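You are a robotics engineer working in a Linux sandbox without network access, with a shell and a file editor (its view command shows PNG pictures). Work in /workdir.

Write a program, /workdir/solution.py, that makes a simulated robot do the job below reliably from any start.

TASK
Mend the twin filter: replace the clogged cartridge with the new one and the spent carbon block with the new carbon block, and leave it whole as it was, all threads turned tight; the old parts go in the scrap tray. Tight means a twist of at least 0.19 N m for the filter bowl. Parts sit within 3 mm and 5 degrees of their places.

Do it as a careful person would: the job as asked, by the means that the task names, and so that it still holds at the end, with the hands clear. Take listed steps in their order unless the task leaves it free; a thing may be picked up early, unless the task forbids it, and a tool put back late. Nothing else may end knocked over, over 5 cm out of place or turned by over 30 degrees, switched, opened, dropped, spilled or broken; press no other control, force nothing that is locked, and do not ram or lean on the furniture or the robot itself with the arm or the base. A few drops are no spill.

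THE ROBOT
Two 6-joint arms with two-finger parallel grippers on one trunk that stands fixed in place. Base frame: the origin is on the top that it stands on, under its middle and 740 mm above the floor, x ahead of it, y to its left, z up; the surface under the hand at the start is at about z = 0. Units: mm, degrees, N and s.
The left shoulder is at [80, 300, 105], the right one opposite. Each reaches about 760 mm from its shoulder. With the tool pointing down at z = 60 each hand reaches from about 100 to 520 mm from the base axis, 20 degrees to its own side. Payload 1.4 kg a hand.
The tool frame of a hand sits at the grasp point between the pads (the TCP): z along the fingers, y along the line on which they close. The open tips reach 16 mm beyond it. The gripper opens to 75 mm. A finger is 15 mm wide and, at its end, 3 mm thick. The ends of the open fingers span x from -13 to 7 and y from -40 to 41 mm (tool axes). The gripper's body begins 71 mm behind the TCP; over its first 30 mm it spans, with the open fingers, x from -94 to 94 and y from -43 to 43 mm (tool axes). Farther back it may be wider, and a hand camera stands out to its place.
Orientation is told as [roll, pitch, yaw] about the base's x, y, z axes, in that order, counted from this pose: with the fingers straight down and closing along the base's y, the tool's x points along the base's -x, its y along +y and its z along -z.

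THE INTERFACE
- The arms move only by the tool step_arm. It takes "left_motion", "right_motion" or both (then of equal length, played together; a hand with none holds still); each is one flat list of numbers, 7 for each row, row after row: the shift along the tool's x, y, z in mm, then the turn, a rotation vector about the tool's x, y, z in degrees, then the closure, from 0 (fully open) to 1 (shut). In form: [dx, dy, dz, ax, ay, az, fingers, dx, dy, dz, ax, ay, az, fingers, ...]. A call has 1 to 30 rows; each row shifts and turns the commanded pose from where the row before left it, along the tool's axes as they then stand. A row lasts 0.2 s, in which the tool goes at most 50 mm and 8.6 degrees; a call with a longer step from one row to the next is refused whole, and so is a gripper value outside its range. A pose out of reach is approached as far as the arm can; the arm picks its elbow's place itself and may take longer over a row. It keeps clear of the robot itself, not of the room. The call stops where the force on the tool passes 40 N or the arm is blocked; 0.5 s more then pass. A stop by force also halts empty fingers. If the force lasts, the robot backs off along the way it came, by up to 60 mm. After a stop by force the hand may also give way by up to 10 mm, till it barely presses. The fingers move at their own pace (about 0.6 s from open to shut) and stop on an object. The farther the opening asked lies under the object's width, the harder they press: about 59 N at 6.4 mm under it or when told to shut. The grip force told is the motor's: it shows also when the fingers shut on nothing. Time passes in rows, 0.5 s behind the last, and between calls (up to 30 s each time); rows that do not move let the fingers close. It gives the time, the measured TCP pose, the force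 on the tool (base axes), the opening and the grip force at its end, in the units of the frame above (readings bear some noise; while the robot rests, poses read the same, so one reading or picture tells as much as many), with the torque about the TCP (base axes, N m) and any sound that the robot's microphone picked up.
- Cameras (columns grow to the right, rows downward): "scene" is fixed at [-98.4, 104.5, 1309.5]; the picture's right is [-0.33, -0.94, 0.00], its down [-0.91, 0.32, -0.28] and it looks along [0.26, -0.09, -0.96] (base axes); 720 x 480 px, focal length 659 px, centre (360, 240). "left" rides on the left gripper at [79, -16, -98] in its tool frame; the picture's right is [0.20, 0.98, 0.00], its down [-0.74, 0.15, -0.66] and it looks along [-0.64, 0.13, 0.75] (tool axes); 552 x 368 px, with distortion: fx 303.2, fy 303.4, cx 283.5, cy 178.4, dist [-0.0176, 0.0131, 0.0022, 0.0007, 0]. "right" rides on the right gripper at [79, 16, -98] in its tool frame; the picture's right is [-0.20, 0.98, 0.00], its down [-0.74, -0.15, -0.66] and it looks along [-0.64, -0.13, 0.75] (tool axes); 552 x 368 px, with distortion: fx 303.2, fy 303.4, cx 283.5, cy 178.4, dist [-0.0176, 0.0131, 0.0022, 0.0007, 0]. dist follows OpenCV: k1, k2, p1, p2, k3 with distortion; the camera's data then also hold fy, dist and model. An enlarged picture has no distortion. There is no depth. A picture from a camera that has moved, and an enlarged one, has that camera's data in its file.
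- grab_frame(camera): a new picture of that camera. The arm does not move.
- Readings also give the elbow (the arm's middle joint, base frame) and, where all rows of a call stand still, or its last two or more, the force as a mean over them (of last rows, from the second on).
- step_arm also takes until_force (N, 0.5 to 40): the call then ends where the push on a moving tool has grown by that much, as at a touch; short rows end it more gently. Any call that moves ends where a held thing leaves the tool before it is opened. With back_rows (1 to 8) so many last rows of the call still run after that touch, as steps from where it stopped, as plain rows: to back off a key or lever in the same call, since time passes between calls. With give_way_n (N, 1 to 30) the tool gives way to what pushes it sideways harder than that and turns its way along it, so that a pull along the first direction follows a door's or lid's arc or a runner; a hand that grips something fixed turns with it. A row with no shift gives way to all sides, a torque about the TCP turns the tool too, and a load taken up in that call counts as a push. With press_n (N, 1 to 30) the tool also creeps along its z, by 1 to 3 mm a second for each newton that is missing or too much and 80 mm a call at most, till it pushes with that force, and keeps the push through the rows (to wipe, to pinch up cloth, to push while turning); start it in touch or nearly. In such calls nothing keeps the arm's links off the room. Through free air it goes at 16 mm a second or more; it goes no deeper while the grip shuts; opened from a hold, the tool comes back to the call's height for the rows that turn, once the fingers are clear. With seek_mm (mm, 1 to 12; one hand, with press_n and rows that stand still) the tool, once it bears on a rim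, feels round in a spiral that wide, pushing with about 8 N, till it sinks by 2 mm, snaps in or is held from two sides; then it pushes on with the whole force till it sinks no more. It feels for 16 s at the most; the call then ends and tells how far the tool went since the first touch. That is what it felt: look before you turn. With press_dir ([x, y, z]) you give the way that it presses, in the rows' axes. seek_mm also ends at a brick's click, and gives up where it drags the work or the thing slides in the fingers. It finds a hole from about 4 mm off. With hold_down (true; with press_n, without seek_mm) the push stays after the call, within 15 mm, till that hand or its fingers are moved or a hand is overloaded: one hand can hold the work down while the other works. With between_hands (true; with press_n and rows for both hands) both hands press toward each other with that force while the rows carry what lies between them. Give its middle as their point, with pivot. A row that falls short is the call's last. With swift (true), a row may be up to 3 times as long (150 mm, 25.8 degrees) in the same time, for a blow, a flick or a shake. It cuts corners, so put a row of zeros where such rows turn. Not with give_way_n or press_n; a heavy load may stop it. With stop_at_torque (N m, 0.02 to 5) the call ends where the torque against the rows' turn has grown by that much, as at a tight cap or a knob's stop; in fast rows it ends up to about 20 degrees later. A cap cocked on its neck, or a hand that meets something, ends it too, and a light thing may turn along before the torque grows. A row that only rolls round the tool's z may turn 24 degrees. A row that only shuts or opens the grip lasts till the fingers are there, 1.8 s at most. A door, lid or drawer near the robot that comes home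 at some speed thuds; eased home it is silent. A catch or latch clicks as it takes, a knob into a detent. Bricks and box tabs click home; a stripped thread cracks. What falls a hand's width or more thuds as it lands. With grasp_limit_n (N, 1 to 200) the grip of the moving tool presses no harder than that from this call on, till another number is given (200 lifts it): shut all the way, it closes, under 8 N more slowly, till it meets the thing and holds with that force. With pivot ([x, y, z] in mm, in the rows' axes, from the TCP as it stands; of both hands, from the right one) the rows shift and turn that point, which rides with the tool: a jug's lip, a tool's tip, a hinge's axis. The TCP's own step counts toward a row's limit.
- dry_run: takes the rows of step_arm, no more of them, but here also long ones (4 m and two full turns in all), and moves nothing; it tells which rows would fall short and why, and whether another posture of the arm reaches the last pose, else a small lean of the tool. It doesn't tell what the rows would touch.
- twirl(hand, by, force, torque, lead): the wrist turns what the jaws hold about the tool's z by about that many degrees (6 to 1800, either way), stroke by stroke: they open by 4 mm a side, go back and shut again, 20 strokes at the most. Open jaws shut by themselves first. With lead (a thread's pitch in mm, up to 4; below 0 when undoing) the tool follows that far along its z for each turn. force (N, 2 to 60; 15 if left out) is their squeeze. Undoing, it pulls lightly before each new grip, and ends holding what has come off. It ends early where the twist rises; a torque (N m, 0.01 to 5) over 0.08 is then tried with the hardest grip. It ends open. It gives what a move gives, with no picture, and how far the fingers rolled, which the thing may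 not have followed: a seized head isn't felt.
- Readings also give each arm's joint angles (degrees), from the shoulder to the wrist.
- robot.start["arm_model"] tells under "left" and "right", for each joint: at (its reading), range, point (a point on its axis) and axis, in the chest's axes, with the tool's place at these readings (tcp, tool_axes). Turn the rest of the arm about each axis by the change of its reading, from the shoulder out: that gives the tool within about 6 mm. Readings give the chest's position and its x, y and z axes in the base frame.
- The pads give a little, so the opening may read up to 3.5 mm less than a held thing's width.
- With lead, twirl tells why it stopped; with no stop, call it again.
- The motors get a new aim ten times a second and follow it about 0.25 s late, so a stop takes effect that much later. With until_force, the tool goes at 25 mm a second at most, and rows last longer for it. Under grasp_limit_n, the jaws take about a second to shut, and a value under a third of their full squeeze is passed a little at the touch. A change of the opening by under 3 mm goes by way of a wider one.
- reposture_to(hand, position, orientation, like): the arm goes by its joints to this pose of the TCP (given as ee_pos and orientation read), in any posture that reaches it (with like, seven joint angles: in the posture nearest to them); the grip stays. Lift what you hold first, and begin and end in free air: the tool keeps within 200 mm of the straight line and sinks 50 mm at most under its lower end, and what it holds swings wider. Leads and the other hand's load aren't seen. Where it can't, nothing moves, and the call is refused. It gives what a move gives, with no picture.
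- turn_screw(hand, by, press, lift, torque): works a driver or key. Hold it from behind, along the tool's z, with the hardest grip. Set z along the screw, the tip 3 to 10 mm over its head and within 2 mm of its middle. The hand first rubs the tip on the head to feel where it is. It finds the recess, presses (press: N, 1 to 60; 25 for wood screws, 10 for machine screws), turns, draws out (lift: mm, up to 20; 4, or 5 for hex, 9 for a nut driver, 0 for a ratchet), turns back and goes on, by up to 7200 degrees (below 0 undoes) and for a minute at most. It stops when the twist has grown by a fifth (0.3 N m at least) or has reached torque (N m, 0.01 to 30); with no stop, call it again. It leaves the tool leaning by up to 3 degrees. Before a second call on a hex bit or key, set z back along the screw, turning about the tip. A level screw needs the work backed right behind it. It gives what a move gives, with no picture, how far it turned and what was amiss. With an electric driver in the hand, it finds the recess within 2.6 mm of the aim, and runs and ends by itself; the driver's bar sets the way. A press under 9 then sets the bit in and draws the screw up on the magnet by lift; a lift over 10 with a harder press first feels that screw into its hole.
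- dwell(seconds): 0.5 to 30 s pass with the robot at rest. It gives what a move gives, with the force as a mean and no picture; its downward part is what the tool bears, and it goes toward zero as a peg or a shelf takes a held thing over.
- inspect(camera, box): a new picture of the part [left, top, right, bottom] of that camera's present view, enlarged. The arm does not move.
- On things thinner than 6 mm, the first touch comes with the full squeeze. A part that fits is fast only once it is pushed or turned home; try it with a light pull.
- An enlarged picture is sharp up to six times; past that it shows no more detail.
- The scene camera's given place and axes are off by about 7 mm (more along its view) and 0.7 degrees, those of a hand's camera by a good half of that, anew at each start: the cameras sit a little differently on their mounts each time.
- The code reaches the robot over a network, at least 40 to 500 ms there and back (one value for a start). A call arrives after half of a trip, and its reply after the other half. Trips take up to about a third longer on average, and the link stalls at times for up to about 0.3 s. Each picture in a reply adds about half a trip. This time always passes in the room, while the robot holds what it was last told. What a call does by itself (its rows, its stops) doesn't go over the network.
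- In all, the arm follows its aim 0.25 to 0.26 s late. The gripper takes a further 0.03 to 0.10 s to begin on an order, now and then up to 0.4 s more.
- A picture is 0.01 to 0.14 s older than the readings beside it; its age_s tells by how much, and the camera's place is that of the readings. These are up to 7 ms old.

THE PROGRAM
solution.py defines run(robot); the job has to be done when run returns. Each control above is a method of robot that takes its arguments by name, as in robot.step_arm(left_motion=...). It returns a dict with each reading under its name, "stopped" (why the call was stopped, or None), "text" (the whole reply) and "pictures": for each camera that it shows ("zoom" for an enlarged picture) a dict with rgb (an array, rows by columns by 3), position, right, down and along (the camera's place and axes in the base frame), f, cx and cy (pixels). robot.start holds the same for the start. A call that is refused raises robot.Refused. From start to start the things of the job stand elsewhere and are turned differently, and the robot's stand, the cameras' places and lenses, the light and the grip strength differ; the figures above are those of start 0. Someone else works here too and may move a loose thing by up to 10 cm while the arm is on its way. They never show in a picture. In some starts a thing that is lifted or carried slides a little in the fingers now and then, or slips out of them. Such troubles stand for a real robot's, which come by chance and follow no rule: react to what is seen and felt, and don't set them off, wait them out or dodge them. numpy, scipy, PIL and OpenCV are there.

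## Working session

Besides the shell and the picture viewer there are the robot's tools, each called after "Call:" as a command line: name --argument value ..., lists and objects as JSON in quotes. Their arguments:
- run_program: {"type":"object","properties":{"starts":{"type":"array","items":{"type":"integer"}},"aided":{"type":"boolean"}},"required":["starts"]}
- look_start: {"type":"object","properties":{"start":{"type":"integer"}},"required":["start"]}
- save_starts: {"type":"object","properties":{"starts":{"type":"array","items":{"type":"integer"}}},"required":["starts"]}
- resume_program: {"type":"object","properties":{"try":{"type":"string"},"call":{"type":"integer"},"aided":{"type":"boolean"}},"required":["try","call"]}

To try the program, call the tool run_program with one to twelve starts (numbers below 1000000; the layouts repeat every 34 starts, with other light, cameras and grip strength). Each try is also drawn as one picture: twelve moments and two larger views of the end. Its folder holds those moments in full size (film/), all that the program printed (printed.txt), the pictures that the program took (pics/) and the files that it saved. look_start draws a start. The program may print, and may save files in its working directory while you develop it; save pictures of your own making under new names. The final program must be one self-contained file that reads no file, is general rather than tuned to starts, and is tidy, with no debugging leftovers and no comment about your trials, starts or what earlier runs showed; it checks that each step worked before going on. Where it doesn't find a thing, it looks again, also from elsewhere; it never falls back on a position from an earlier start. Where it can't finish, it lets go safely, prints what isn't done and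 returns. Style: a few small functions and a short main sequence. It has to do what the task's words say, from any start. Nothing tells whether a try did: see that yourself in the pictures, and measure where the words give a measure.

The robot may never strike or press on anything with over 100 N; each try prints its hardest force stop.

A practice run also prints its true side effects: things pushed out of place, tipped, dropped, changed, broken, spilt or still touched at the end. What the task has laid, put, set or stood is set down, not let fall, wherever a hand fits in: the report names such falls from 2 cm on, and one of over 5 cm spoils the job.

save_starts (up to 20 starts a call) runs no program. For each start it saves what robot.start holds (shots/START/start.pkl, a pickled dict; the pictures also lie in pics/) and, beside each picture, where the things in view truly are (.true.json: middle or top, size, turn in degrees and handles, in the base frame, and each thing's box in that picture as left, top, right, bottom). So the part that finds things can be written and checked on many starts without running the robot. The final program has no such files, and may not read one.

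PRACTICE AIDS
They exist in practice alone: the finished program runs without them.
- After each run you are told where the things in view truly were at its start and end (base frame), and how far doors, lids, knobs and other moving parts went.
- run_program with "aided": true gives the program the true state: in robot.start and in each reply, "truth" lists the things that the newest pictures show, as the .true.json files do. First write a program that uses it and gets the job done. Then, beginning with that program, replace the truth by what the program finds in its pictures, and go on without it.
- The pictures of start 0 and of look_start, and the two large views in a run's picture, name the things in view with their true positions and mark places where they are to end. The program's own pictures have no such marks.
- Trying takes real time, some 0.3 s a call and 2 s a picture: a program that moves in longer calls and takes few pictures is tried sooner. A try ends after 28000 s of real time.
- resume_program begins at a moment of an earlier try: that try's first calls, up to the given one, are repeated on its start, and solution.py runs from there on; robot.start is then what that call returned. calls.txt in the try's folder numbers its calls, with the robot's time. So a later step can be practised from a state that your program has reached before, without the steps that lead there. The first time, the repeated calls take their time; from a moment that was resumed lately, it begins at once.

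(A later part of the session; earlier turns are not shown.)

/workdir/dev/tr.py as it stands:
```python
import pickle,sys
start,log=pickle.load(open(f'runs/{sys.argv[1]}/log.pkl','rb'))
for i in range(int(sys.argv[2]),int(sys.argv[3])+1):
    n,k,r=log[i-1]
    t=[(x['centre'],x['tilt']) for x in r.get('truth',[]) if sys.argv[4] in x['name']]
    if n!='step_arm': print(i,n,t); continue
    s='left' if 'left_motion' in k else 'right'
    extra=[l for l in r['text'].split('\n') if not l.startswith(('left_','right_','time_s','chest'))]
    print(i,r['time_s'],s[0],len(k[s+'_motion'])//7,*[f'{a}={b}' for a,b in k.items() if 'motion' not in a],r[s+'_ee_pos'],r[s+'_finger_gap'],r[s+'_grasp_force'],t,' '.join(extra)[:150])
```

Call:
run_program --starts '[114,115,116,118,119,120,121,122,123,124,125,126]' --aided true

```text
start 114: the program ran to its end; ended at 679 s after 396 calls; force stops 0; side effects: none; picture: runs/030_start114/film.png
truly, at the start (base frame, mm): new cartridge middle [161.0, -196.0, 46.0], turned -142.0 degrees; new carbon block middle [256.0, -273.0, 46.0], turned -174.0 degrees; filter bowl middle [310.0, 72.0, 80.0], turned -90.0 degrees; filter bowl middle [310.0, -32.0, 80.0], turned -90.0 degrees; clogged cartridge middle [310.0, 72.0, 74.0], turned -90.0 degrees; spent carbon block middle [310.0, -32.0, 74.0], turned -90.0 degrees; scrap top [410.0, -216.0, 4.0], turned -94.0 degrees; scrap tray middle [410.0, -216.0, 15.0], turned -94.0 degrees; cross screwdriver middle [435.0, 440.0, 15.0], turned -90.0 degrees; bare marble slab middle [300.0, 500.0, 16.0], turned -90.0 degrees; twin filter leaflet middle [606.0, -141.0, 133.0], turned -89.0 degrees; finished plate stand middle [620.0, 560.0, 64.0], turned -90.0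 degrees
truly, at the end (base frame, mm): new cartridge middle [310.0, 72.0, 74.0], turned -125.0 degrees; new carbon block middle [310.0, -32.0, 74.0], turned -64.0 degrees; filter bowl middle [310.0, 72.0, 80.0], turned -112.0 degrees; filter bowl middle [310.0, -32.0, 80.0], turned -133.0 degrees; clogged cartridge middle [413.0, -178.0, 50.0], turned -117.0 degrees; spent carbon block middle [407.0, -257.0, 50.0], turned 179.0 degrees; scrap top [410.0, -216.0, 4.0], turned -94.0 degrees; scrap tray middle [410.0, -216.0, 15.0], turned -94.0 degrees; bare marble slab middle [300.0, 500.0, 16.0], turned -90.0 degrees; twin filter leaflet middle [606.0, -141.0, 133.0], turned -89.0 degrees
END cpu 45

start 115: the program ran to its end; ended at 721 s after 408 calls; force stops 0; side effects: none; picture: runs/030_start115/film.png
truly, at the start (base frame, mm): new cartridge middle [141.0, 126.0, 46.0], turned 27.0 degrees; new carbon block middle [123.0, -64.0, 46.0], turned -173.0 degrees; filter bowl middle [260.0, 122.0, 80.0], turned -90.0 degrees; filter bowl middle [260.0, 18.0, 80.0], turned -90.0 degrees; clogged cartridge middle [260.0, 122.0, 74.0], turned -90.0 degrees; spent carbon block middle [260.0, 18.0, 74.0], turned -90.0 degrees; scrap top [256.0, -276.0, 4.0], turned 41.0 degrees; scrap tray middle [256.0, -276.0, 15.0], turned 41.0 degrees; cross screwdriver middle [385.0, 490.0, 15.0], turned -90.0 degrees; twin filter leaflet middle [522.0, 23.0, 133.0], turned -93.0 degrees; bare marble slab middle [250.0, 550.0, 16.0], turned -90.0 degrees; finished plate stand middle [570.0, 610.0, 64.0], turned -90.0 degrees
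truly, at the end (base frame, mm): new cartridge middle [260.0, 122.0, 74.0], turned 30.0 degrees; new carbon block middle [260.0, 18.0, 74.0], turned -150.0 degrees; filter bowl middle [260.0, 122.0, 80.0], turned -112.0 degrees; filter bowl middle [260.0, 18.0, 80.0], turned -116.0 degrees; clogged cartridge middle [286.0, -250.0, 50.0], turned -152.0 degrees; spent carbon block middle [231.0, -299.0, 50.0], turned -137.0 degrees; scrap top [256.0, -276.0, 4.0], turned 41.0 degrees; scrap tray middle [256.0, -276.0, 15.0], turned 41.0 degrees; cross screwdriver middle [385.0, 490.0, 15.0], turned -90.0 degrees; bare marble slab middle [250.0, 550.0, 16.0], turned -90.0 degrees; twin filter leaflet middle [522.0, 23.0, 133.0], turned -93.0 degrees; finished plate stand middle [570.0, 610.0, 64.0], turned -90.0 degrees
 286   520 SETBACK the scrap tray is not as it seemed
 303   542 PLAN new carbon block left 14 (28, 6) 18.00 30.54 0
 332   582 PLAN carbon bowl left 18 (29, 6) 17.73 30.11 0
END cpu 50

start 116: the program ran to its end; ended at 738 s after 383 calls; force stops 0; side effects: none; picture: runs/030_start116/film.png
truly, at the start (base frame, mm): new cartridge middle [315.0, -123.0, 46.0], turned -169.0 degrees; new carbon block middle [158.0, -117.0, 46.0], turned 136.0 degrees; filter bowl middle [260.0, 122.0, 80.0], turned -90.0 degrees; filter bowl middle [260.0, 18.0, 80.0], turned -90.0 degrees; clogged cartridge middle [260.0, 122.0, 74.0], turned -90.0 degrees; spent carbon block middle [260.0, 18.0, 74.0], turned -90.0 degrees; scrap top [282.0, -263.0, 4.0], turned -106.0 degrees; scrap tray middle [282.0, -263.0, 15.0], turned -106.0 degrees; cross screwdriver middle [385.0, 490.0, 15.0], turned -90.0 degrees; twin filter leaflet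 middle [533.0, -37.0, 133.0], turned -86.0 degrees; bare marble slab middle [250.0, 550.0, 16.0], turned -90.0 degrees; finished plate stand middle [570.0, 610.0, 64.0], turned -90.0 degrees
truly, at the end (base frame, mm): new cartridge middle [260.0, 122.0, 74.0], turned -169.0 degrees; new carbon block middle [260.0, 18.0, 74.0], turned 158.0 degrees; filter bowl middle [260.0, 122.0, 80.0], turned -115.0 degrees; filter bowl middle [260.0, 18.0, 80.0], turned -110.0 degrees; clogged cartridge middle [290.0, -226.0, 50.0], turned -147.0 degrees; spent carbon block middle [272.0, -304.0, 50.0], turned -155.0 degrees; scrap top [282.0, -263.0, 4.0], turned -106.0 degrees; scrap tray middle [282.0, -263.0, 15.0], turned -106.0 degrees; cross screwdriver middle [385.0, 490.0, 15.0], turned -90.0 degrees; bare marble slab middle [250.0, 550.0, 16.0], turned -90.0 degrees; twin filter leaflet middle [533.0, -37.0, 133.0], turned -86.0 degrees
 108   212 SLID 78.83 91.00 [  1.5  -0.  -20.6   0.   -0.9   0. ] |cca 4,60,149 y-93 t17
 111   218 SLID 71.52 87.00 [ 1.7 -0.4 -4.2  0.2  1.7  0. ] |cca 33,-295,151 y-147 t5
 165   299 SLID 115.26 152.78 [  0.5   0.2 -24.7   0.2  -0.5   0.1] |fbo 94,136,137 y-91 t5
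END cpu 46

start 118: the program ran to its end; ended at 701 s after 412 calls; force stops 0; side effects: none; picture: runs/030_start118/film.png
truly, at the start (base frame, mm): new cartridge middle [185.0, -171.0, 46.0], turned -28.0 degrees; new carbon block middle [293.0, -212.0, 46.0], turned -4.0 degrees; filter bowl middle [360.0, 22.0, 80.0], turned -90.0 degrees; filter bowl middle [360.0, -82.0, 80.0], turned -90.0 degrees; clogged cartridge middle [360.0, 22.0, 74.0], turned -90.0 degrees; spent carbon block middle [360.0, -82.0, 74.0], turned -90.0 degrees; scrap top [356.0, -357.0, 4.0], turned -70.0 degrees; scrap tray middle [356.0, -357.0, 15.0], turned -70.0 degrees; cross screwdriver middle [485.0, 390.0, 15.0], turned -90.0 degrees; bare marble slab middle [350.0, 450.0, 16.0], turned -90.0 degrees; twin filter leaflet middle [628.0, -133.0, 133.0], turned -103.0 degrees; finished plate stand middle [670.0, 510.0, 64.0], turned -90.0 degrees
truly, at the end (base frame, mm): new cartridge middle [360.0, 22.0, 74.0], turned 3.0 degrees; new carbon block middle [360.0, -82.0, 74.0], turned 73.0 degrees; filter bowl middle [360.0, 22.0, 80.0], turned -94.0 degrees; filter bowl middle [360.0, -82.0, 80.0], turned -153.0 degrees; clogged cartridge middle [372.0, -400.0, 50.0], turned -156.0 degrees; spent carbon block middle [343.0, -320.0, 50.0], turned 178.0 degrees; scrap top [356.0, -357.0, 4.0], turned -70.0 degrees; scrap tray middle [356.0, -357.0, 15.0], turned -70.0 degrees; cross screwdriver middle [485.0, 390.0, 15.0], turned -90.0 degrees; twin filter leaflet middle [628.0, -133.0, 133.0], turned -103.0 degrees; finished plate stand middle [670.0, 510.0, 64.0], turned -90.0 degrees
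END cpu 45

start 119: the program ran to its end; ended at 785 s after 399 calls; force stops 0; side effects: none; picture: runs/030_start119/film.png
truly, at the start (base frame, mm): new cartridge middle [145.0, -82.0, 46.0], turned -91.0 degrees; new carbon block middle [203.0, 18.0, 46.0], turned -6.0 degrees; filter bowl middle [310.0, 122.0, 80.0], turned -90.0 degrees; filter bowl middle [310.0, 18.0, 80.0], turned -90.0 degrees; clogged cartridge middle [310.0, 122.0, 74.0], turned -90.0 degrees; spent carbon block middle [310.0, 18.0, 74.0], turned -90.0 degrees; scrap top [287.0, -196.0, 4.0], turned 170.0 degrees; scrap tray middle [287.0, -196.0, 15.0], turned 170.0 degrees; cross screwdriver middle [435.0, 490.0, 15.0], turned -90.0 degrees; twin filter leaflet middle [568.0, 105.0, 133.0], turned -74.0 degrees; bare marble slab middle [300.0, 550.0, 16.0], turned -90.0 degrees; finished plate stand middle [620.0, 610.0, 64.0], turned -90.0 degrees
truly, at the end (base frame, mm): new cartridge middle [310.0, 122.0, 74.0], turned -50.0 degrees; new carbon block middle [310.0, 18.0, 74.0], turned 10.0 degrees; filter bowl middle [310.0, 122.0, 80.0], turned -112.0 degrees; filter bowl middle [310.0, 18.0, 80.0], turned -110.0 degrees; clogged cartridge middle [326.0, -204.0, 50.0], turned -130.0 degrees; spent carbon block middle [250.0, -189.0, 50.0], turned -174.0 degrees; scrap top [287.0, -196.0, 4.0], turned 170.0 degrees; scrap tray middle [287.0, -196.0, 15.0], turned 170.0 degrees; cross screwdriver middle [435.0, 490.0, 15.0], turned -90.0 degrees; bare marble slab middle [300.0, 550.0, 16.0], turned -90.0 degrees; twin filter leaflet middle [568.0, 105.0, 133.0], turned -74.0 degrees; finished plate stand middle [620.0, 610.0, 64.0], turned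 -90.0 degrees
END cpu 44

start 120: the program ran to its end; ended at 706 s after 400 calls; force stops 0; side effects: none; picture: runs/030_start120/film.png
truly, at the start (base frame, mm): new cartridge middle [183.0, -211.0, 46.0], turned -41.0 degrees; new carbon block middle [365.0, 73.0, 46.0], turned -114.0 degrees; filter bowl middle [260.0, 72.0, 80.0], turned -90.0 degrees; filter bowl middle [260.0, -32.0, 80.0], turned -90.0 degrees; clogged cartridge middle [260.0, 72.0, 74.0], turned -90.0 degrees; spent carbon block middle [260.0, -32.0, 74.0], turned -90.0 degrees; scrap top [365.0, -197.0, 4.0], turned -86.0 degrees; scrap tray middle [365.0, -197.0, 15.0], turned -86.0 degrees; cross screwdriver middle [385.0, 440.0, 15.0], turned -90.0 degrees; bare marble slab middle [250.0, 500.0, 16.0], turned -90.0 degrees; twin filter leaflet middle [562.0, -21.0, 133.0], turned -91.0 degrees; finished plate stand middle [570.0, 560.0, 64.0], turned -90.0 degrees
truly, at the end (base frame, mm): new cartridge middle [260.0, 72.0, 74.0], turned -13.0 degrees; new carbon block middle [260.0, -32.0, 74.0], turned -96.0 degrees; filter bowl middle [260.0, 72.0, 80.0], turned -110.0 degrees; filter bowl middle [260.0, -32.0, 80.0], turned -73.0 degrees; clogged cartridge middle [364.0, -161.0, 50.0], turned -37.0 degrees; spent carbon block middle [364.0, -235.0, 50.0], turned -122.0 degrees; scrap top [365.0, -197.0, 4.0], turned -86.0 degrees; cross screwdriver middle [385.0, 440.0, 15.0], turned -90.0 degrees; scrap tray middle [365.0, -197.0, 15.0], turned -86.0 degrees; bare marble slab middle [250.0, 500.0, 16.0], turned -90.0 degrees; finished plate stand middle [570.0, 560.0, 64.0], turned -90.0 degrees; twin filter leaflet middle [562.0, -21.0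, 133.0], turned -91.0 degrees
END cpu 43

start 121: the program ran to its end; ended at 637 s after 389 calls; force stops 0; side effects: none; picture: runs/030_start121/film.png
truly, at the start (base frame, mm): new cartridge middle [192.0, 111.0, 46.0], turned -158.0 degrees; new carbon block middle [188.0, -108.0, 46.0], turned -79.0 degrees; filter bowl middle [310.0, 122.0, 80.0], turned -90.0 degrees; filter bowl middle [310.0, 18.0, 80.0], turned -90.0 degrees; clogged cartridge middle [310.0, 122.0, 74.0], turned -90.0 degrees; spent carbon block middle [310.0, 18.0, 74.0], turned -90.0 degrees; scrap top [407.0, -238.0, 4.0], turned -96.0 degrees; scrap tray middle [407.0, -238.0, 15.0], turned -96.0 degrees; cross screwdriver middle [435.0, 490.0, 15.0], turned -90.0 degrees; twin filter leaflet middle [588.0, 127.0, 133.0], turned -78.0 degrees; bare marble slab middle [300.0, 550.0, 16.0], turned -90.0 degrees; finished plate stand middle [620.0, 610.0, 64.0], turned -90.0 degrees
truly, at the end (base frame, mm): new cartridge middle [310.0, 122.0, 74.0], turned -138.0 degrees; new carbon block middle [310.0, 18.0, 74.0], turned -32.0 degrees; filter bowl middle [310.0, 122.0, 80.0], turned -113.0 degrees; filter bowl middle [310.0, 18.0, 80.0], turned -146.0 degrees; clogged cartridge middle [411.0, -198.0, 50.0], turned -132.0 degrees; spent carbon block middle [402.0, -276.0, 50.0], turned 171.0 degrees; scrap top [407.0, -238.0, 4.0], turned -96.0 degrees; scrap tray middle [407.0, -238.0, 15.0], turned -96.0 degrees; cross screwdriver middle [435.0, 490.0, 15.0], turned -90.0 degrees; bare marble slab middle [300.0, 550.0, 16.0], turned -90.0 degrees; twin filter leaflet middle [588.0, 127.0, 133.0], turned -78.0 degrees
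END cpu 43

start 122: the program ran to its end; ended at 701 s after 398 calls; force stops 0; side effects: none; picture: runs/030_start122/film.png
truly, at the start (base frame, mm): new cartridge middle [304.0, -296.0, 46.0], turned 90.0 degrees; new carbon block middle [316.0, -175.0, 46.0], turned -9.0 degrees; filter bowl middle [360.0, 122.0, 80.0], turned -90.0 degrees; filter bowl middle [360.0, 18.0, 80.0], turned -90.0 degrees; clogged cartridge middle [360.0, 122.0, 74.0], turned -90.0 degrees; spent carbon block middle [360.0, 18.0, 74.0], turned -90.0 degrees; scrap top [467.0, -221.0, 4.0], turned -92.0 degrees; scrap tray middle [467.0, -221.0, 15.0], turned -92.0 degrees; cross screwdriver middle [485.0, 490.0, 15.0], turned -90.0 degrees; twin filter leaflet middle [570.0, 104.0, 133.0], turned -94.0 degrees; bare marble slab middle [350.0, 550.0, 16.0], turned -90.0 degrees; finished plate stand middle [670.0, 610.0, 64.0], turned -90.0 degrees
truly, at the end (base frame, mm): new cartridge middle [360.0, 122.0, 74.0], turned 153.0 degrees; new carbon block middle [360.0, 18.0, 74.0], turned 72.0 degrees; filter bowl middle [360.0, 122.0, 80.0], turned -112.0 degrees; filter bowl middle [360.0, 18.0, 80.0], turned -58.0 degrees; clogged cartridge middle [473.0, -181.0, 50.0], turned -108.0 degrees; spent carbon block middle [468.0, -260.0, 50.0], turned 179.0 degrees; scrap top [467.0, -221.0, 4.0], turned -92.0 degrees; scrap tray middle [467.0, -221.0, 15.0], turned -92.0 degrees; twin filter leaflet middle [570.0, 104.0, 133.0], turned -94.0 degrees
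END cpu 49

start 123: the program ran to its end; ended at 652 s after 411 calls; force stops 0; side effects: none; picture: runs/030_start123/film.png
truly, at the start (base frame, mm): new cartridge middle [204.0, -116.0, 46.0], turned 58.0 degrees; new carbon block middle [201.0, -196.0, 46.0], turned -86.0 degrees; filter bowl middle [360.0, 122.0, 80.0], turned -90.0 degrees; filter bowl middle [360.0, 18.0, 80.0], turned -90.0 degrees; clogged cartridge middle [360.0, 122.0, 74.0], turned -90.0 degrees; spent carbon block middle [360.0, 18.0, 74.0], turned -90.0 degrees; scrap top [427.0, -234.0, 4.0], turned -88.0 degrees; scrap tray middle [427.0, -234.0, 15.0], turned -88.0 degrees; twin filter leaflet middle [543.0, 114.0, 133.0], turned -93.0 degrees; cross screwdriver middle [485.0, 490.0, 15.0], turned -90.0 degrees; bare marble slab middle [350.0, 550.0, 16.0], turned -90.0 degrees; finished plate stand middle [670.0, 610.0, 64.0], turned -90.0 degrees
truly, at the end (base frame, mm): new cartridge middle [360.0, 122.0, 74.0], turned 99.0 degrees; new carbon block middle [360.0, 18.0, 74.0], turned -65.0 degrees; filter bowl middle [360.0, 122.0, 80.0], turned -116.0 degrees; filter bowl middle [360.0, 18.0, 80.0], turned 0.0 degrees; clogged cartridge middle [429.0, -193.0, 50.0], turned -127.0 degrees; spent carbon block middle [426.0, -273.0, 50.0], turned 170.0 degrees; scrap top [427.0, -234.0, 4.0], turned -88.0 degrees; scrap tray middle [427.0, -234.0, 15.0], turned -88.0 degrees; bare marble slab middle [350.0, 550.0, 16.0], turned -90.0 degrees; twin filter leaflet middle [543.0, 114.0, 133.0], turned -93.0 degrees; cutlery beaker middle [15.0, 525.0, 43.0], turned -92.0 degrees
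 115   182 SETBACK the scrap tray is not as it seemed
 133   201 PLAN new cartridge left 14 (28, 6) 18.00 28.82 0
 165   239 PLAN sediment bowl left 14 (28, 6) 18.00 33.82 0
END cpu 49

start 124: the program ran to its end; ended at 656 s after 397 calls; force stops 0; side effects: none; picture: runs/030_start124/film.png
truly, at the start (base frame, mm): new cartridge middle [85.0, -26.0, 46.0], turned 70.0 degrees; new carbon block middle [328.0, -192.0, 46.0], turned -20.0 degrees; filter bowl middle [260.0, 72.0, 80.0], turned -90.0 degrees; filter bowl middle [260.0, -32.0, 80.0], turned -90.0 degrees; clogged cartridge middle [260.0, 72.0, 74.0], turned -90.0 degrees; spent carbon block middle [260.0, -32.0, 74.0], turned -90.0 degrees; cross screwdriver middle [385.0, 440.0, 15.0], turned -90.0 degrees; bare marble slab middle [250.0, 500.0, 16.0], turned -90.0 degrees; scrap tray middle [162.0, -150.0, 15.0], turned 2.0 degrees; twin filter leaflet middle [557.0, -33.0, 133.0], turned -97.0 degrees; finished plate stand middle [570.0, 560.0, 64.0], turned -90.0 degrees
truly, at the end (base frame, mm): new cartridge middle [260.0, 72.0, 74.0], turned -33.0 degrees; new carbon block middle [260.0, -32.0, 74.0], turned 62.0 degrees; filter bowl middle [260.0, 72.0, 80.0], turned -110.0 degrees; filter bowl middle [260.0, -32.0, 80.0], turned -71.0 degrees; clogged cartridge middle [203.0, -152.0, 50.0], turned -76.0 degrees; spent carbon block middle [120.0, -149.0, 50.0], turned -63.0 degrees; scrap top [162.0, -150.0, 4.0], turned 2.0 degrees; cross screwdriver middle [385.0, 440.0, 15.0], turned -90.0 degrees; bare marble slab middle [250.0, 500.0, 16.0], turned -90.0 degrees; scrap tray middle [162.0, -150.0, 15.0], turned 2.0 degrees; twin filter leaflet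 middle [557.0, -33.0, 133.0], turned -97.0 degrees
END cpu 41

start 125: the program ran to its end; ended at 634 s after 402 calls; force stops 0; side effects: none; picture: runs/030_start125/film.png
truly, at the start (base frame, mm): new cartridge middle [447.0, 56.0, 46.0], turned -23.0 degrees; filter bowl middle [310.0, 122.0, 80.0], turned -90.0 degrees; filter bowl middle [310.0, 18.0, 80.0], turned -90.0 degrees; clogged cartridge middle [310.0, 122.0, 74.0], turned -90.0 degrees; spent carbon block middle [310.0, 18.0, 74.0], turned -90.0 degrees; scrap top [388.0, -161.0, 4.0], turned -97.0 degrees; scrap tray middle [388.0, -161.0, 15.0], turned -97.0 degrees; cross screwdriver middle [435.0, 490.0, 15.0], turned -90.0 degrees; bare marble slab middle [300.0, 550.0, 16.0], turned -90.0 degrees; twin filter leaflet middle [630.0, -46.0, 133.0], turned -89.0 degrees; finished plate stand middle [620.0, 610.0, 64.0], turned -90.0 degrees
truly, at the end (base frame, mm): new cartridge middle [310.0, 122.0, 74.0], turned -26.0 degrees; new carbon block middle [310.0, 18.0, 74.0], turned -136.0 degrees; filter bowl middle [310.0, 122.0, 80.0], turned -114.0 degrees; filter bowl middle [310.0, 18.0, 80.0], turned -176.0 degrees; clogged cartridge middle [396.0, -124.0, 50.0], turned -72.0 degrees; spent carbon block middle [387.0, -199.0, 50.0], turned -135.0 degrees; scrap top [388.0, -161.0, 4.0], turned -97.0 degrees; scrap tray middle [388.0, -161.0, 15.0], turned -97.0 degrees; twin filter leaflet middle [630.0, -46.0, 133.0], turned -89.0 degrees
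 108   175 SLID 77.70 101.00 [ 1.8 -0.2 -3.5  0.1  1.4  0.1] |cca 3,56,161 y-89 t16
END cpu 49

start 126: the program ran to its end; ended at 640 s after 402 calls; force stops 0; side effects: none; picture: runs/030_start126/film.png
truly, at the start (base frame, mm): new cartridge middle [118.0, -156.0, 46.0], turned 81.0 degrees; filter bowl middle [310.0, 122.0, 80.0], turned -90.0 degrees; filter bowl middle [310.0, 18.0, 80.0], turned -90.0 degrees; clogged cartridge middle [310.0, 122.0, 74.0], turned -90.0 degrees; spent carbon block middle [310.0, 18.0, 74.0], turned -90.0 degrees; scrap top [394.0, -183.0, 4.0], turned -97.0 degrees; scrap tray middle [394.0, -183.0, 15.0], turned -97.0 degrees; cross screwdriver middle [435.0, 490.0, 15.0], turned -90.0 degrees; bare marble slab middle [300.0, 550.0, 16.0], turned -90.0 degrees; twin filter leaflet middle [609.0, 57.0, 133.0], turned -86.0 degrees; finished plate stand middle [620.0, 610.0, 64.0], turned -90.0 degrees
truly, at the end (base frame, mm): new cartridge middle [310.0, 122.0, 74.0], turned 79.0 degrees; new carbon block middle [310.0, 18.0, 74.0], turned -78.0 degrees; filter bowl middle [310.0, 122.0, 80.0], turned -112.0 degrees; filter bowl middle [310.0, 18.0, 80.0], turned -110.0 degrees; clogged cartridge middle [400.0, -146.0, 50.0], turned -124.0 degrees; spent carbon block middle [392.0, -225.0, 50.0], turned -140.0 degrees; scrap top [394.0, -183.0, 4.0], turned -97.0 degrees; scrap tray middle [394.0, -183.0, 15.0], turned -97.0 degrees; cross screwdriver middle [435.0, 490.0, 15.0], turned -90.0 degrees; bare marble slab middle [300.0, 550.0, 16.0], turned -90.0 degrees; twin filter leaflet middle [609.0, 57.0, 133.0], turned -86.0 degrees
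 134   208 REACH
 137   210 REACH
 138   211 REACH
 139   211 REACH
END cpu 49
```

```bash
cd /workdir; for r in 029_start112 030_start115 030_start123; do echo == $r; grep -E "TRUE scrap|SPOT scrap|fit scrap tray (4|14) |SETBACK" runs/$r/notes.txt | cut -c1-130; done; grep -h -E "REACH" -B3 runs/030_start126/notes.txt | grep -v " fit " | head -12 | cut -c1-150; python dev/tr.py 030_start126 133 140 xx | cut -c1-260
```

```text
== 029_start112
TRUE scrap tray [  76. -234.   15.] 71.0
  57    62 SPOT scrap tray 0.77 [  76.8 -235.4   15.5] [0. 0. 1.]
 113   181 fit scrap tray 4 71.41 85.00 [-1.2  7.1 -7.4] #208
 113   181 fit scrap tray 14 71.14 84.47 [-1.1  7.3 -7.4] #209
 113   181 SETBACK the scrap tray is not as it seemed
 123   192 fit scrap tray 4 71.99 79.72 [-1.8 -0.   0.4] #213
 123   192 fit scrap tray 14 72.08 79.53 [-1.8 -0.   0.4] #214
 291   471 fit scrap tray 4 78.44 111.00 [ 6.1 -6.   3.3] #244
 291   471 fit scrap tray 14 72.64 111.00 [ 6.1 -6.1  3.3] #245
 291   471 SETBACK the scrap tray is not as it seemed
 301   481 fit scrap tray 4 82.57 109.00 [-3.5 -0.3  2.4] #249
 301   481 fit scrap tray 14 82.61 109.00 [-3.5 -0.3  2.4] #250
== 030_start115
TRUE scrap tray [  -4. -346.   15.] 41.0
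  57    73 SPOT scrap tray 0.80 [  -5.5 -349.7   15.8] [0. 0. 1.]
 115   206 fit scrap tray 4 66.48 71.09 [0.5 0.8 0.8] #225
 115   206 fit scrap tray 14 66.48 71.00 [0.6 0.7 0.8] #226
 286   520 fit scrap tray 4 57.73 100.14 [ 5.   6.  -0.7] #256
 286   520 fit scrap tray 14 53.19 101.31 [ 5.4  6.3 -0.8] #257
 286   520 SETBACK the scrap tray is not as it seemed
 296   533 fit scrap tray 4 63.34 94.00 [-4.4 -2.7  0.2] #261
 296   533 fit scrap tray 14 67.92 94.00 [-4.5 -2.7  0.3] #262
== 030_start123
TRUE scrap tray [  67. -304.   15.] -88.0
  57    62 SPOT scrap tray 0.63 [  78.5 -308.9   11.6] [0. 0. 1.]
 115   182 fit scrap tray 4 91.40 104.82 [-9.6  4.4  6.1] #139
 115   182 fit scrap tray 14 90.24 105.00 [-10.    4.4   6.2] #140
 115   182 SETBACK the scrap tray is not as it seemed
 125   192 fit scrap tray 4 90.15 108.53 [-0.9  1.2  0.1] #144
 125   192 fit scrap tray 14 93.10 108.69 [-0.9  1.2  0.1] #145
 302   492 fit scrap tray 4 71.73 72.52 [ 0.5 -2.5 -2.5] #175
 302   492 fit scrap tray 14 72.17 72.41 [ 0.4 -2.5 -2.5] #176
 127   193 PLAN new cartridge left 14 (28, 6) 14.67 26.20 0
 134   208 REACH
 137   210 REACH
 138   211 REACH
 139   211 REACH
133 grab_frame []
134 208.1 l 5 until_force=12 [103.5, -165.4, 76.1] 60.0 0.0 [] left hand out of reach, approached as far as the arm can: row 5 (row 5: the arm would meet the robot's body; short by 5.0 mm and 0.0 degrees) left joi
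135 208.9 l 1 [103.3, -165.5, 76.4] 60.0 0.0 [] left joints allow a turn about the tool's z of: [20.0, -60.0]
136 grab_frame []
137 209.8 l 1 [103.3, -165.5, 76.3] 60.0 0.1 [] left hand out of reach, approached as far as the arm can: row 1 (row 1: the arm would meet the robot's body; short by 7.0 mm and 1.0 degrees) left joi
138 210.6 l 1 [103.4, -165.5, 76.3] 60.0 0.0 [] left hand out of reach, approached as far as the arm can: row 1 (row 1: the arm would meet the robot's body; short by 7.0 mm and 1.0 degrees) left joi
139 211.4 l 1 [103.4, -165.5, 76.3] 60.0 0.1 [] left hand out of reach, approached as far as the arm can: row 1 (row 1: the arm would meet the robot's body; short by 7.0 mm and 1.0 degrees) left joi
140 213.0 l 1 grasp_limit_n=200 [103.5, -165.6, 75.7] 40.7 51.0 [] left joints allow a turn about the tool's z of: [20.0, -60.0]
```

Call:
run_program --starts '[127,128,129,130,131,132,133,134,135]' --aided true

```text
start 127: the program ran to its end; ended at 654 s after 401 calls; force stops 0; side effects: none; picture: runs/031_start127/film.png
truly, at the start (base frame, mm): new cartridge middle [178.0, -15.0, 46.0], turned -34.0 degrees; new carbon block middle [112.0, -166.0, 46.0], turned -18.0 degrees; filter bowl middle [310.0, 72.0, 80.0], turned -90.0 degrees; filter bowl middle [310.0, -32.0, 80.0], turned -90.0 degrees; clogged cartridge middle [310.0, 72.0, 74.0], turned -90.0 degrees; spent carbon block middle [310.0, -32.0, 74.0], turned -90.0 degrees; scrap top [327.0, -295.0, 4.0], turned -89.0 degrees; scrap tray middle [327.0, -295.0, 15.0], turned -89.0 degrees; cross screwdriver middle [435.0, 440.0, 15.0], turned -90.0 degrees; bare marble slab middle [300.0, 500.0, 16.0], turned -90.0 degrees; twin filter leaflet middle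 [621.0, -50.0, 133.0], turned -88.0 degrees; finished plate stand middle [620.0, 560.0, 64.0], turned -90.0 degrees
truly, at the end (base frame, mm): new cartridge middle [310.0, 72.0, 74.0], turned -8.0 degrees; new carbon block middle [310.0, -32.0, 74.0], turned 22.0 degrees; filter bowl middle [310.0, 72.0, 80.0], turned -111.0 degrees; filter bowl middle [310.0, -32.0, 80.0], turned -91.0 degrees; clogged cartridge middle [324.0, -259.0, 50.0], turned -138.0 degrees; spent carbon block middle [331.0, -333.0, 50.0], turned 102.0 degrees; scrap top [327.0, -295.0, 4.0], turned -89.0 degrees; scrap tray middle [327.0, -295.0, 15.0], turned -89.0 degrees; cross screwdriver middle [435.0, 440.0, 15.0], turned -90.0 degrees; bare marble slab middle [300.0, 500.0, 16.0], turned -90.0 degrees; twin filter leaflet middle [621.0, -50.0, 133.0], turned -88.0 degrees; finished plate stand middle [620.0, 560.0, 64.0], turned -90.0 degrees
END cpu 41

start 128: the program ran to its end; ended at 664 s after 395 calls; force stops 0; side effects: none; picture: runs/031_start128/film.png
truly, at the start (base frame, mm): new cartridge middle [233.0, -26.0, 46.0], turned -38.0 degrees; new carbon block middle [421.0, 17.0, 46.0], turned -118.0 degrees; filter bowl middle [310.0, 122.0, 80.0], turned -90.0 degrees; filter bowl middle [310.0, 18.0, 80.0], turned -90.0 degrees; clogged cartridge middle [310.0, 122.0, 74.0], turned -90.0 degrees; spent carbon block middle [310.0, 18.0, 74.0], turned -90.0 degrees; scrap top [303.0, -264.0, 4.0], turned 1.0 degrees; scrap tray middle [303.0, -264.0, 15.0], turned 1.0 degrees; cross screwdriver middle [435.0, 490.0, 15.0], turned -90.0 degrees; bare marble slab middle [300.0, 550.0, 16.0], turned -90.0 degrees; twin filter leaflet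 middle [599.0, -12.0, 133.0], turned -84.0 degrees; finished plate stand middle [620.0, 610.0, 64.0], turned -90.0 degrees
truly, at the end (base frame, mm): new cartridge middle [310.0, 122.0, 74.0], turned -37.0 degrees; new carbon block middle [310.0, 18.0, 74.0], turned -158.0 degrees; filter bowl middle [310.0, 122.0, 80.0], turned -112.0 degrees; filter bowl middle [310.0, 18.0, 80.0], turned -115.0 degrees; clogged cartridge middle [342.0, -264.0, 50.0], turned -144.0 degrees; spent carbon block middle [262.0, -265.0, 50.0], turned 157.0 degrees; scrap top [303.0, -264.0, 4.0], turned 1.0 degrees; scrap tray middle [303.0, -264.0, 15.0], turned 1.0 degrees; cross screwdriver middle [435.0, 490.0, 15.0], turned -90.0 degrees; bare marble slab middle [300.0, 550.0, 16.0], turned -90.0 degrees; twin filter leaflet middle [599.0, -12.0, 133.0], turned -84.0 degrees
END cpu 41

start 129: the program ran to its end; ended at 762 s after 407 calls; force stops 0; side effects: none; picture: runs/031_start129/film.png
truly, at the start (base frame, mm): new cartridge middle [402.0, -83.0, 46.0], turned -8.0 degrees; new carbon block middle [182.0, -190.0, 46.0], turned -41.0 degrees; filter bowl middle [310.0, 122.0, 80.0], turned -90.0 degrees; filter bowl middle [310.0, 18.0, 80.0], turned -90.0 degrees; clogged cartridge middle [310.0, 122.0, 74.0], turned -90.0 degrees; spent carbon block middle [310.0, 18.0, 74.0], turned -90.0 degrees; scrap top [398.0, -252.0, 4.0], turned -99.0 degrees; scrap tray middle [398.0, -252.0, 15.0], turned -99.0 degrees; cross screwdriver middle [435.0, 490.0, 15.0], turned -90.0 degrees; bare marble slab middle [300.0, 550.0, 16.0], turned -90.0 degrees; twin filter leaflet middle [599.0, 60.0, 133.0], turned -93.0 degrees; finished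 plate stand middle [620.0, 610.0, 64.0], turned -90.0 degrees
truly, at the end (base frame, mm): new cartridge middle [310.0, 122.0, 74.0], turned -16.0 degrees; new carbon block middle [310.0, 18.0, 74.0], turned -13.0 degrees; filter bowl middle [310.0, 122.0, 80.0], turned -114.0 degrees; filter bowl middle [310.0, 18.0, 80.0], turned -128.0 degrees; clogged cartridge middle [406.0, -215.0, 50.0], turned -136.0 degrees; spent carbon block middle [393.0, -294.0, 50.0], turned -142.0 degrees; scrap top [398.0, -252.0, 4.0], turned -99.0 degrees; scrap tray middle [398.0, -252.0, 15.0], turned -99.0 degrees; bare marble slab middle [300.0, 550.0, 16.0], turned -90.0 degrees; twin filter leaflet middle [599.0, 60.0, 133.0], turned -93.0 degrees
END cpu 42

start 130: the program ran to its end; ended at 658 s after 427 calls; force stops 0; side effects: none; picture: runs/031_start130/film.png
truly, at the start (base frame, mm): new cartridge middle [138.0, -159.0, 46.0], turned -25.0 degrees; new carbon block middle [106.0, -78.0, 46.0], turned -176.0 degrees; filter bowl middle [360.0, 72.0, 80.0], turned -90.0 degrees; filter bowl middle [360.0, -32.0, 80.0], turned -90.0 degrees; clogged cartridge middle [360.0, 72.0, 74.0], turned -90.0 degrees; spent carbon block middle [360.0, -32.0, 74.0], turned -90.0 degrees; scrap top [373.0, -197.0, 4.0], turned -167.0 degrees; scrap tray middle [373.0, -197.0, 15.0], turned -167.0 degrees; cross screwdriver middle [485.0, 440.0, 15.0], turned -90.0 degrees; bare marble slab middle [350.0, 500.0, 16.0], turned -90.0 degrees; twin filter leaflet middle [627.0, -4.0, 133.0], turned -99.0 degrees; finished plate stand middle [670.0, 560.0, 64.0], turned -90.0 degrees; cutlery beaker middle [15.0, 475.0, 43.0], turned -92.0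 degrees
truly, at the end (base frame, mm): new cartridge middle [360.0, 72.0, 74.0], turned -2.0 degrees; new carbon block middle [360.0, -32.0, 74.0], turned -163.0 degrees; filter bowl middle [360.0, 72.0, 80.0], turned -46.0 degrees; filter bowl middle [360.0, -32.0, 80.0], turned -43.0 degrees; clogged cartridge middle [412.0, -188.0, 50.0], turned -143.0 degrees; spent carbon block middle [332.0, -207.0, 50.0], turned -63.0 degrees; scrap top [373.0, -197.0, 4.0], turned -167.0 degrees; scrap tray middle [373.0, -197.0, 15.0], turned -167.0 degrees; bare marble slab middle [350.0, 500.0, 16.0], turned -90.0 degrees; cross screwdriver middle [485.0, 440.0, 15.0], turned -90.0 degrees; cutlery beaker middle [15.0, 475.0, 43.0], turned -92.0 degrees
END cpu 39

start 131: the program ran to its end; ended at 706 s after 421 calls; force stops 0; side effects: none; picture: runs/031_start131/film.png
truly, at the start (base frame, mm): new cartridge middle [253.0, -329.0, 46.0], turned -75.0 degrees; new carbon block middle [228.0, -111.0, 46.0], turned 33.0 degrees; filter bowl middle [360.0, -82.0, 80.0], turned -90.0 degrees; spent carbon block middle [360.0, -82.0, 74.0], turned -90.0 degrees; scrap top [428.0, -238.0, 4.0], turned 166.0 degrees; scrap tray middle [428.0, -238.0, 15.0], turned 166.0 degrees; cross screwdriver middle [485.0, 390.0, 15.0], turned -90.0 degrees; bare marble slab middle [350.0, 450.0, 16.0], turned -90.0 degrees; twin filter leaflet middle [666.0, -111.0, 133.0], turned -90.0 degrees; finished plate stand middle [670.0, 510.0, 64.0], turned -90.0 degrees; cutlery beaker middle [15.0, 425.0, 43.0], turned -92.0 degrees; long peg middle [319.0, 706.0, 59.0], turned 90.0 degrees; short peg middle [271.0, 706.0, 39.0], turned 90.0 degrees
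truly, at the end (base frame, mm): new cartridge middle [360.0, 22.0, 74.0], turned 1.0 degrees; new carbon block middle [360.0, -82.0, 74.0], turned 82.0 degrees; filter bowl middle [360.0, 22.0, 80.0], turned -21.0 degrees; filter bowl middle [360.0, -82.0, 80.0], turned 175.0 degrees; clogged cartridge middle [465.0, -249.0, 50.0], turned -129.0 degrees; spent carbon block middle [389.0, -228.0, 50.0], turned -164.0 degrees; scrap top [428.0, -238.0, 4.0], turned 166.0 degrees; bare marble slab middle [350.0, 450.0, 16.0], turned -90.0 degrees; scrap tray middle [428.0, -238.0, 15.0], turned 166.0 degrees; cross screwdriver middle [485.0, 390.0, 15.0], turned -90.0 degrees; cutlery beaker middle [15.0, 425.0, 43.0], turned -92.0 degrees; long peg middle [319.0, 706.0, 59.0], turned 90.0 degrees; twin filter leaflet middle [666.0, -111.0, 133.0], turned -90.0 degrees; short peg middle [271.0, 706.0, 39.0], turned 90.0 degrees; finished plate stand middle [670.0, 510.0, 64.0], turned -90.0 degrees; long peg middle [319.0, 742.0, 59.0], turned 90.0 degrees
 119   206 SETBACK the scrap tray is not as it seemed
 138   228 PLAN new cartridge right 14 (28, 6) 16.67 28.79 0
 169   267 PLAN sediment bowl left 22 (29, 6) 17.47 26.69 0
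END cpu 43

start 132: the program ran to its end; ended at 641 s after 394 calls; force stops 0; side effects: none; picture: runs/031_start132/film.png
truly, at the start (base frame, mm): new cartridge middle [150.0, 56.0, 46.0], turned 53.0 degrees; new carbon block middle [308.0, -84.0, 46.0], turned 160.0 degrees; filter bowl middle [310.0, 122.0, 80.0], turned -90.0 degrees; filter bowl middle [310.0, 18.0, 80.0], turned -90.0 degrees; clogged cartridge middle [310.0, 122.0, 74.0], turned -90.0 degrees; spent carbon block middle [310.0, 18.0, 74.0], turned -90.0 degrees; scrap top [339.0, -218.0, 4.0], turned -88.0 degrees; scrap tray middle [339.0, -218.0, 15.0], turned -88.0 degrees; cross screwdriver middle [435.0, 490.0, 15.0], turned -90.0 degrees; bare marble slab middle [300.0, 550.0, 16.0], turned -90.0 degrees; twin filter leaflet middle [576.0, 63.0, 133.0], turned -105.0 degrees; finished plate stand middle [620.0, 610.0, 64.0], turned -90.0 degrees
truly, at the end (base frame, mm): new cartridge middle [310.0, 122.0, 74.0], turned 82.0 degrees; new carbon block middle [310.0, 18.0, 74.0], turned -139.0 degrees; filter bowl middle [310.0, 122.0, 80.0], turned -134.0 degrees; filter bowl middle [310.0, 18.0, 80.0], turned -112.0 degrees; clogged cartridge middle [335.0, -178.0, 50.0], turned -126.0 degrees; spent carbon block middle [343.0, -258.0, 50.0], turned -173.0 degrees; scrap top [339.0, -218.0, 4.0], turned -88.0 degrees; scrap tray middle [339.0, -218.0, 15.0], turned -88.0 degrees; cross screwdriver middle [435.0, 490.0, 15.0], turned -90.0 degrees; bare marble slab middle [300.0, 550.0, 16.0], turned -90.0 degrees; twin filter leaflet middle [576.0, 63.0, 133.0], turned -105.0 degrees
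END cpu 42

start 133: the program ran to its end; ended at 635 s after 396 calls; force stops 0; side effects: none; picture: runs/031_start133/film.png
truly, at the start (base frame, mm): new cartridge middle [252.0, -341.0, 46.0], turned -144.0 degrees; new carbon block middle [102.0, -100.0, 46.0], turned 111.0 degrees; filter bowl middle [310.0, 122.0, 80.0], turned -90.0 degrees; filter bowl middle [310.0, 18.0, 80.0], turned -90.0 degrees; clogged cartridge middle [310.0, 122.0, 74.0], turned -90.0 degrees; spent carbon block middle [310.0, 18.0, 74.0], turned -90.0 degrees; scrap top [353.0, -155.0, 4.0], turned -90.0 degrees; scrap tray middle [353.0, -155.0, 15.0], turned -90.0 degrees; cross screwdriver middle [435.0, 490.0, 15.0], turned -90.0 degrees; bare marble slab middle [300.0, 550.0, 16.0], turned -90.0 degrees; twin filter leaflet middle [572.0, -17.0, 133.0], turned -84.0 degrees; finished plate stand middle [620.0, 610.0, 64.0], turned -90.0 degrees
truly, at the end (base frame, mm): new cartridge middle [310.0, 122.0, 74.0], turned 13.0 degrees; new carbon block middle [310.0, 18.0, 74.0], turned 156.0 degrees; filter bowl middle [310.0, 122.0, 80.0], turned -113.0 degrees; filter bowl middle [310.0, 18.0, 80.0], turned -107.0 degrees; clogged cartridge middle [355.0, -117.0, 50.0], turned -97.0 degrees; spent carbon block middle [354.0, -195.0, 50.0], turned 175.0 degrees; scrap top [353.0, -155.0, 4.0], turned -90.0 degrees; scrap tray middle [353.0, -155.0, 15.0], turned -90.0 degrees; bare marble slab middle [300.0, 550.0, 16.0], turned -90.0 degrees; twin filter leaflet middle [572.0, -17.0, 133.0], turned -84.0 degrees
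END cpu 41

start 134: the program ran to its end; ended at 683 s after 430 calls; force stops 0; side effects: none; picture: runs/031_start134/film.png
truly, at the start (base frame, mm): new cartridge middle [251.0, -158.0, 46.0], turned 116.0 degrees; new carbon block middle [238.0, -9.0, 46.0], turned 109.0 degrees; filter bowl middle [360.0, 122.0, 80.0], turned -90.0 degrees; filter bowl middle [360.0, 18.0, 80.0], turned -90.0 degrees; clogged cartridge middle [360.0, 122.0, 74.0], turned -90.0 degrees; spent carbon block middle [360.0, 18.0, 74.0], turned -90.0 degrees; scrap top [422.0, -232.0, 4.0], turned -73.0 degrees; scrap tray middle [422.0, -232.0, 15.0], turned -73.0 degrees; cross screwdriver middle [485.0, 490.0, 15.0], turned -90.0 degrees; bare marble slab middle [350.0, 550.0, 16.0], turned -90.0 degrees; twin filter leaflet middle [647.0, 48.0, 133.0], turned -83.0 degrees; finished plate stand middle [670.0, 610.0, 64.0], turned -90.0 degrees
truly, at the end (base frame, mm): new cartridge middle [360.0, 122.0, 74.0], turned 156.0 degrees; new carbon block middle [360.0, 18.0, 74.0], turned 115.0 degrees; filter bowl middle [360.0, 122.0, 80.0], turned -27.0 degrees; filter bowl middle [360.0, 18.0, 80.0], turned -151.0 degrees; clogged cartridge middle [433.0, -271.0, 50.0], turned -140.0 degrees; spent carbon block middle [413.0, -195.0, 50.0], turned -121.0 degrees; scrap top [422.0, -232.0, 4.0], turned -73.0 degrees; scrap tray middle [422.0, -232.0, 15.0], turned -73.0 degrees; cross screwdriver middle [485.0, 490.0, 15.0], turned -90.0 degrees; bare marble slab middle [350.0, 550.0, 16.0], turned -90.0 degrees; cutlery beaker middle [15.0, 525.0, 43.0], turned -92.0 degrees; twin filter leaflet middle [647.0, 48.0, 133.0], turned -83.0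 degrees
END cpu 43

start 135: the program ran to its end; ended at 676 s after 436 calls; force stops 0; side effects: none; picture: runs/031_start135/film.png
truly, at the start (base frame, mm): new cartridge middle [159.0, -221.0, 46.0], turned -34.0 degrees; new carbon block middle [253.0, 23.0, 46.0], turned -107.0 degrees; filter bowl middle [360.0, 72.0, 80.0], turned -90.0 degrees; filter bowl middle [360.0, -32.0, 80.0], turned -90.0 degrees; clogged cartridge middle [360.0, 72.0, 74.0], turned -90.0 degrees; spent carbon block middle [360.0, -32.0, 74.0], turned -90.0 degrees; scrap top [333.0, -196.0, 4.0], turned -88.0 degrees; scrap tray middle [333.0, -196.0, 15.0], turned -88.0 degrees; cross screwdriver middle [485.0, 440.0, 15.0], turned -90.0 degrees; bare marble slab middle [350.0, 500.0, 16.0], turned -90.0 degrees; twin filter leaflet middle [560.0, 19.0, 133.0], turned -86.0 degrees; finished plate stand middle [670.0, 560.0, 64.0], turned -90.0 degrees; cutlery beaker middle [15.0, 475.0, 43.0], turned -92.0 degrees
truly, at the end (base frame, mm): new cartridge middle [360.0, 72.0, 74.0], turned 58.0 degrees; new carbon block middle [360.0, -32.0, 74.0], turned -101.0 degrees; filter bowl middle [360.0, 72.0, 80.0], turned -144.0 degrees; filter bowl middle [360.0, -32.0, 80.0], turned -134.0 degrees; clogged cartridge middle [333.0, -157.0, 50.0], turned -113.0 degrees; spent carbon block middle [337.0, -236.0, 50.0], turned -67.0 degrees; scrap top [333.0, -196.0, 4.0], turned -88.0 degrees; scrap tray middle [333.0, -196.0, 15.0], turned -88.0 degrees; bare marble slab middle [350.0, 500.0, 16.0], turned -90.0 degrees; cross screwdriver middle [485.0, 440.0, 15.0], turned -90.0 degrees; twin filter leaflet middle [560.0, 19.0, 133.0], turned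 -86.0 degrees; cutlery beaker middle [15.0, 475.0, 43.0], turned -92.0 degrees
 330   510 SETBACK the carbon bowl is not in its place
 355   537 SPOT carbon bowl 0.80 [-244.1  -50.3   50.6] [0. 0. 1.]
 355   537 PLAN carbon bowl right 26 (30, 6) 16.96 24.52 0
END cpu 46
```

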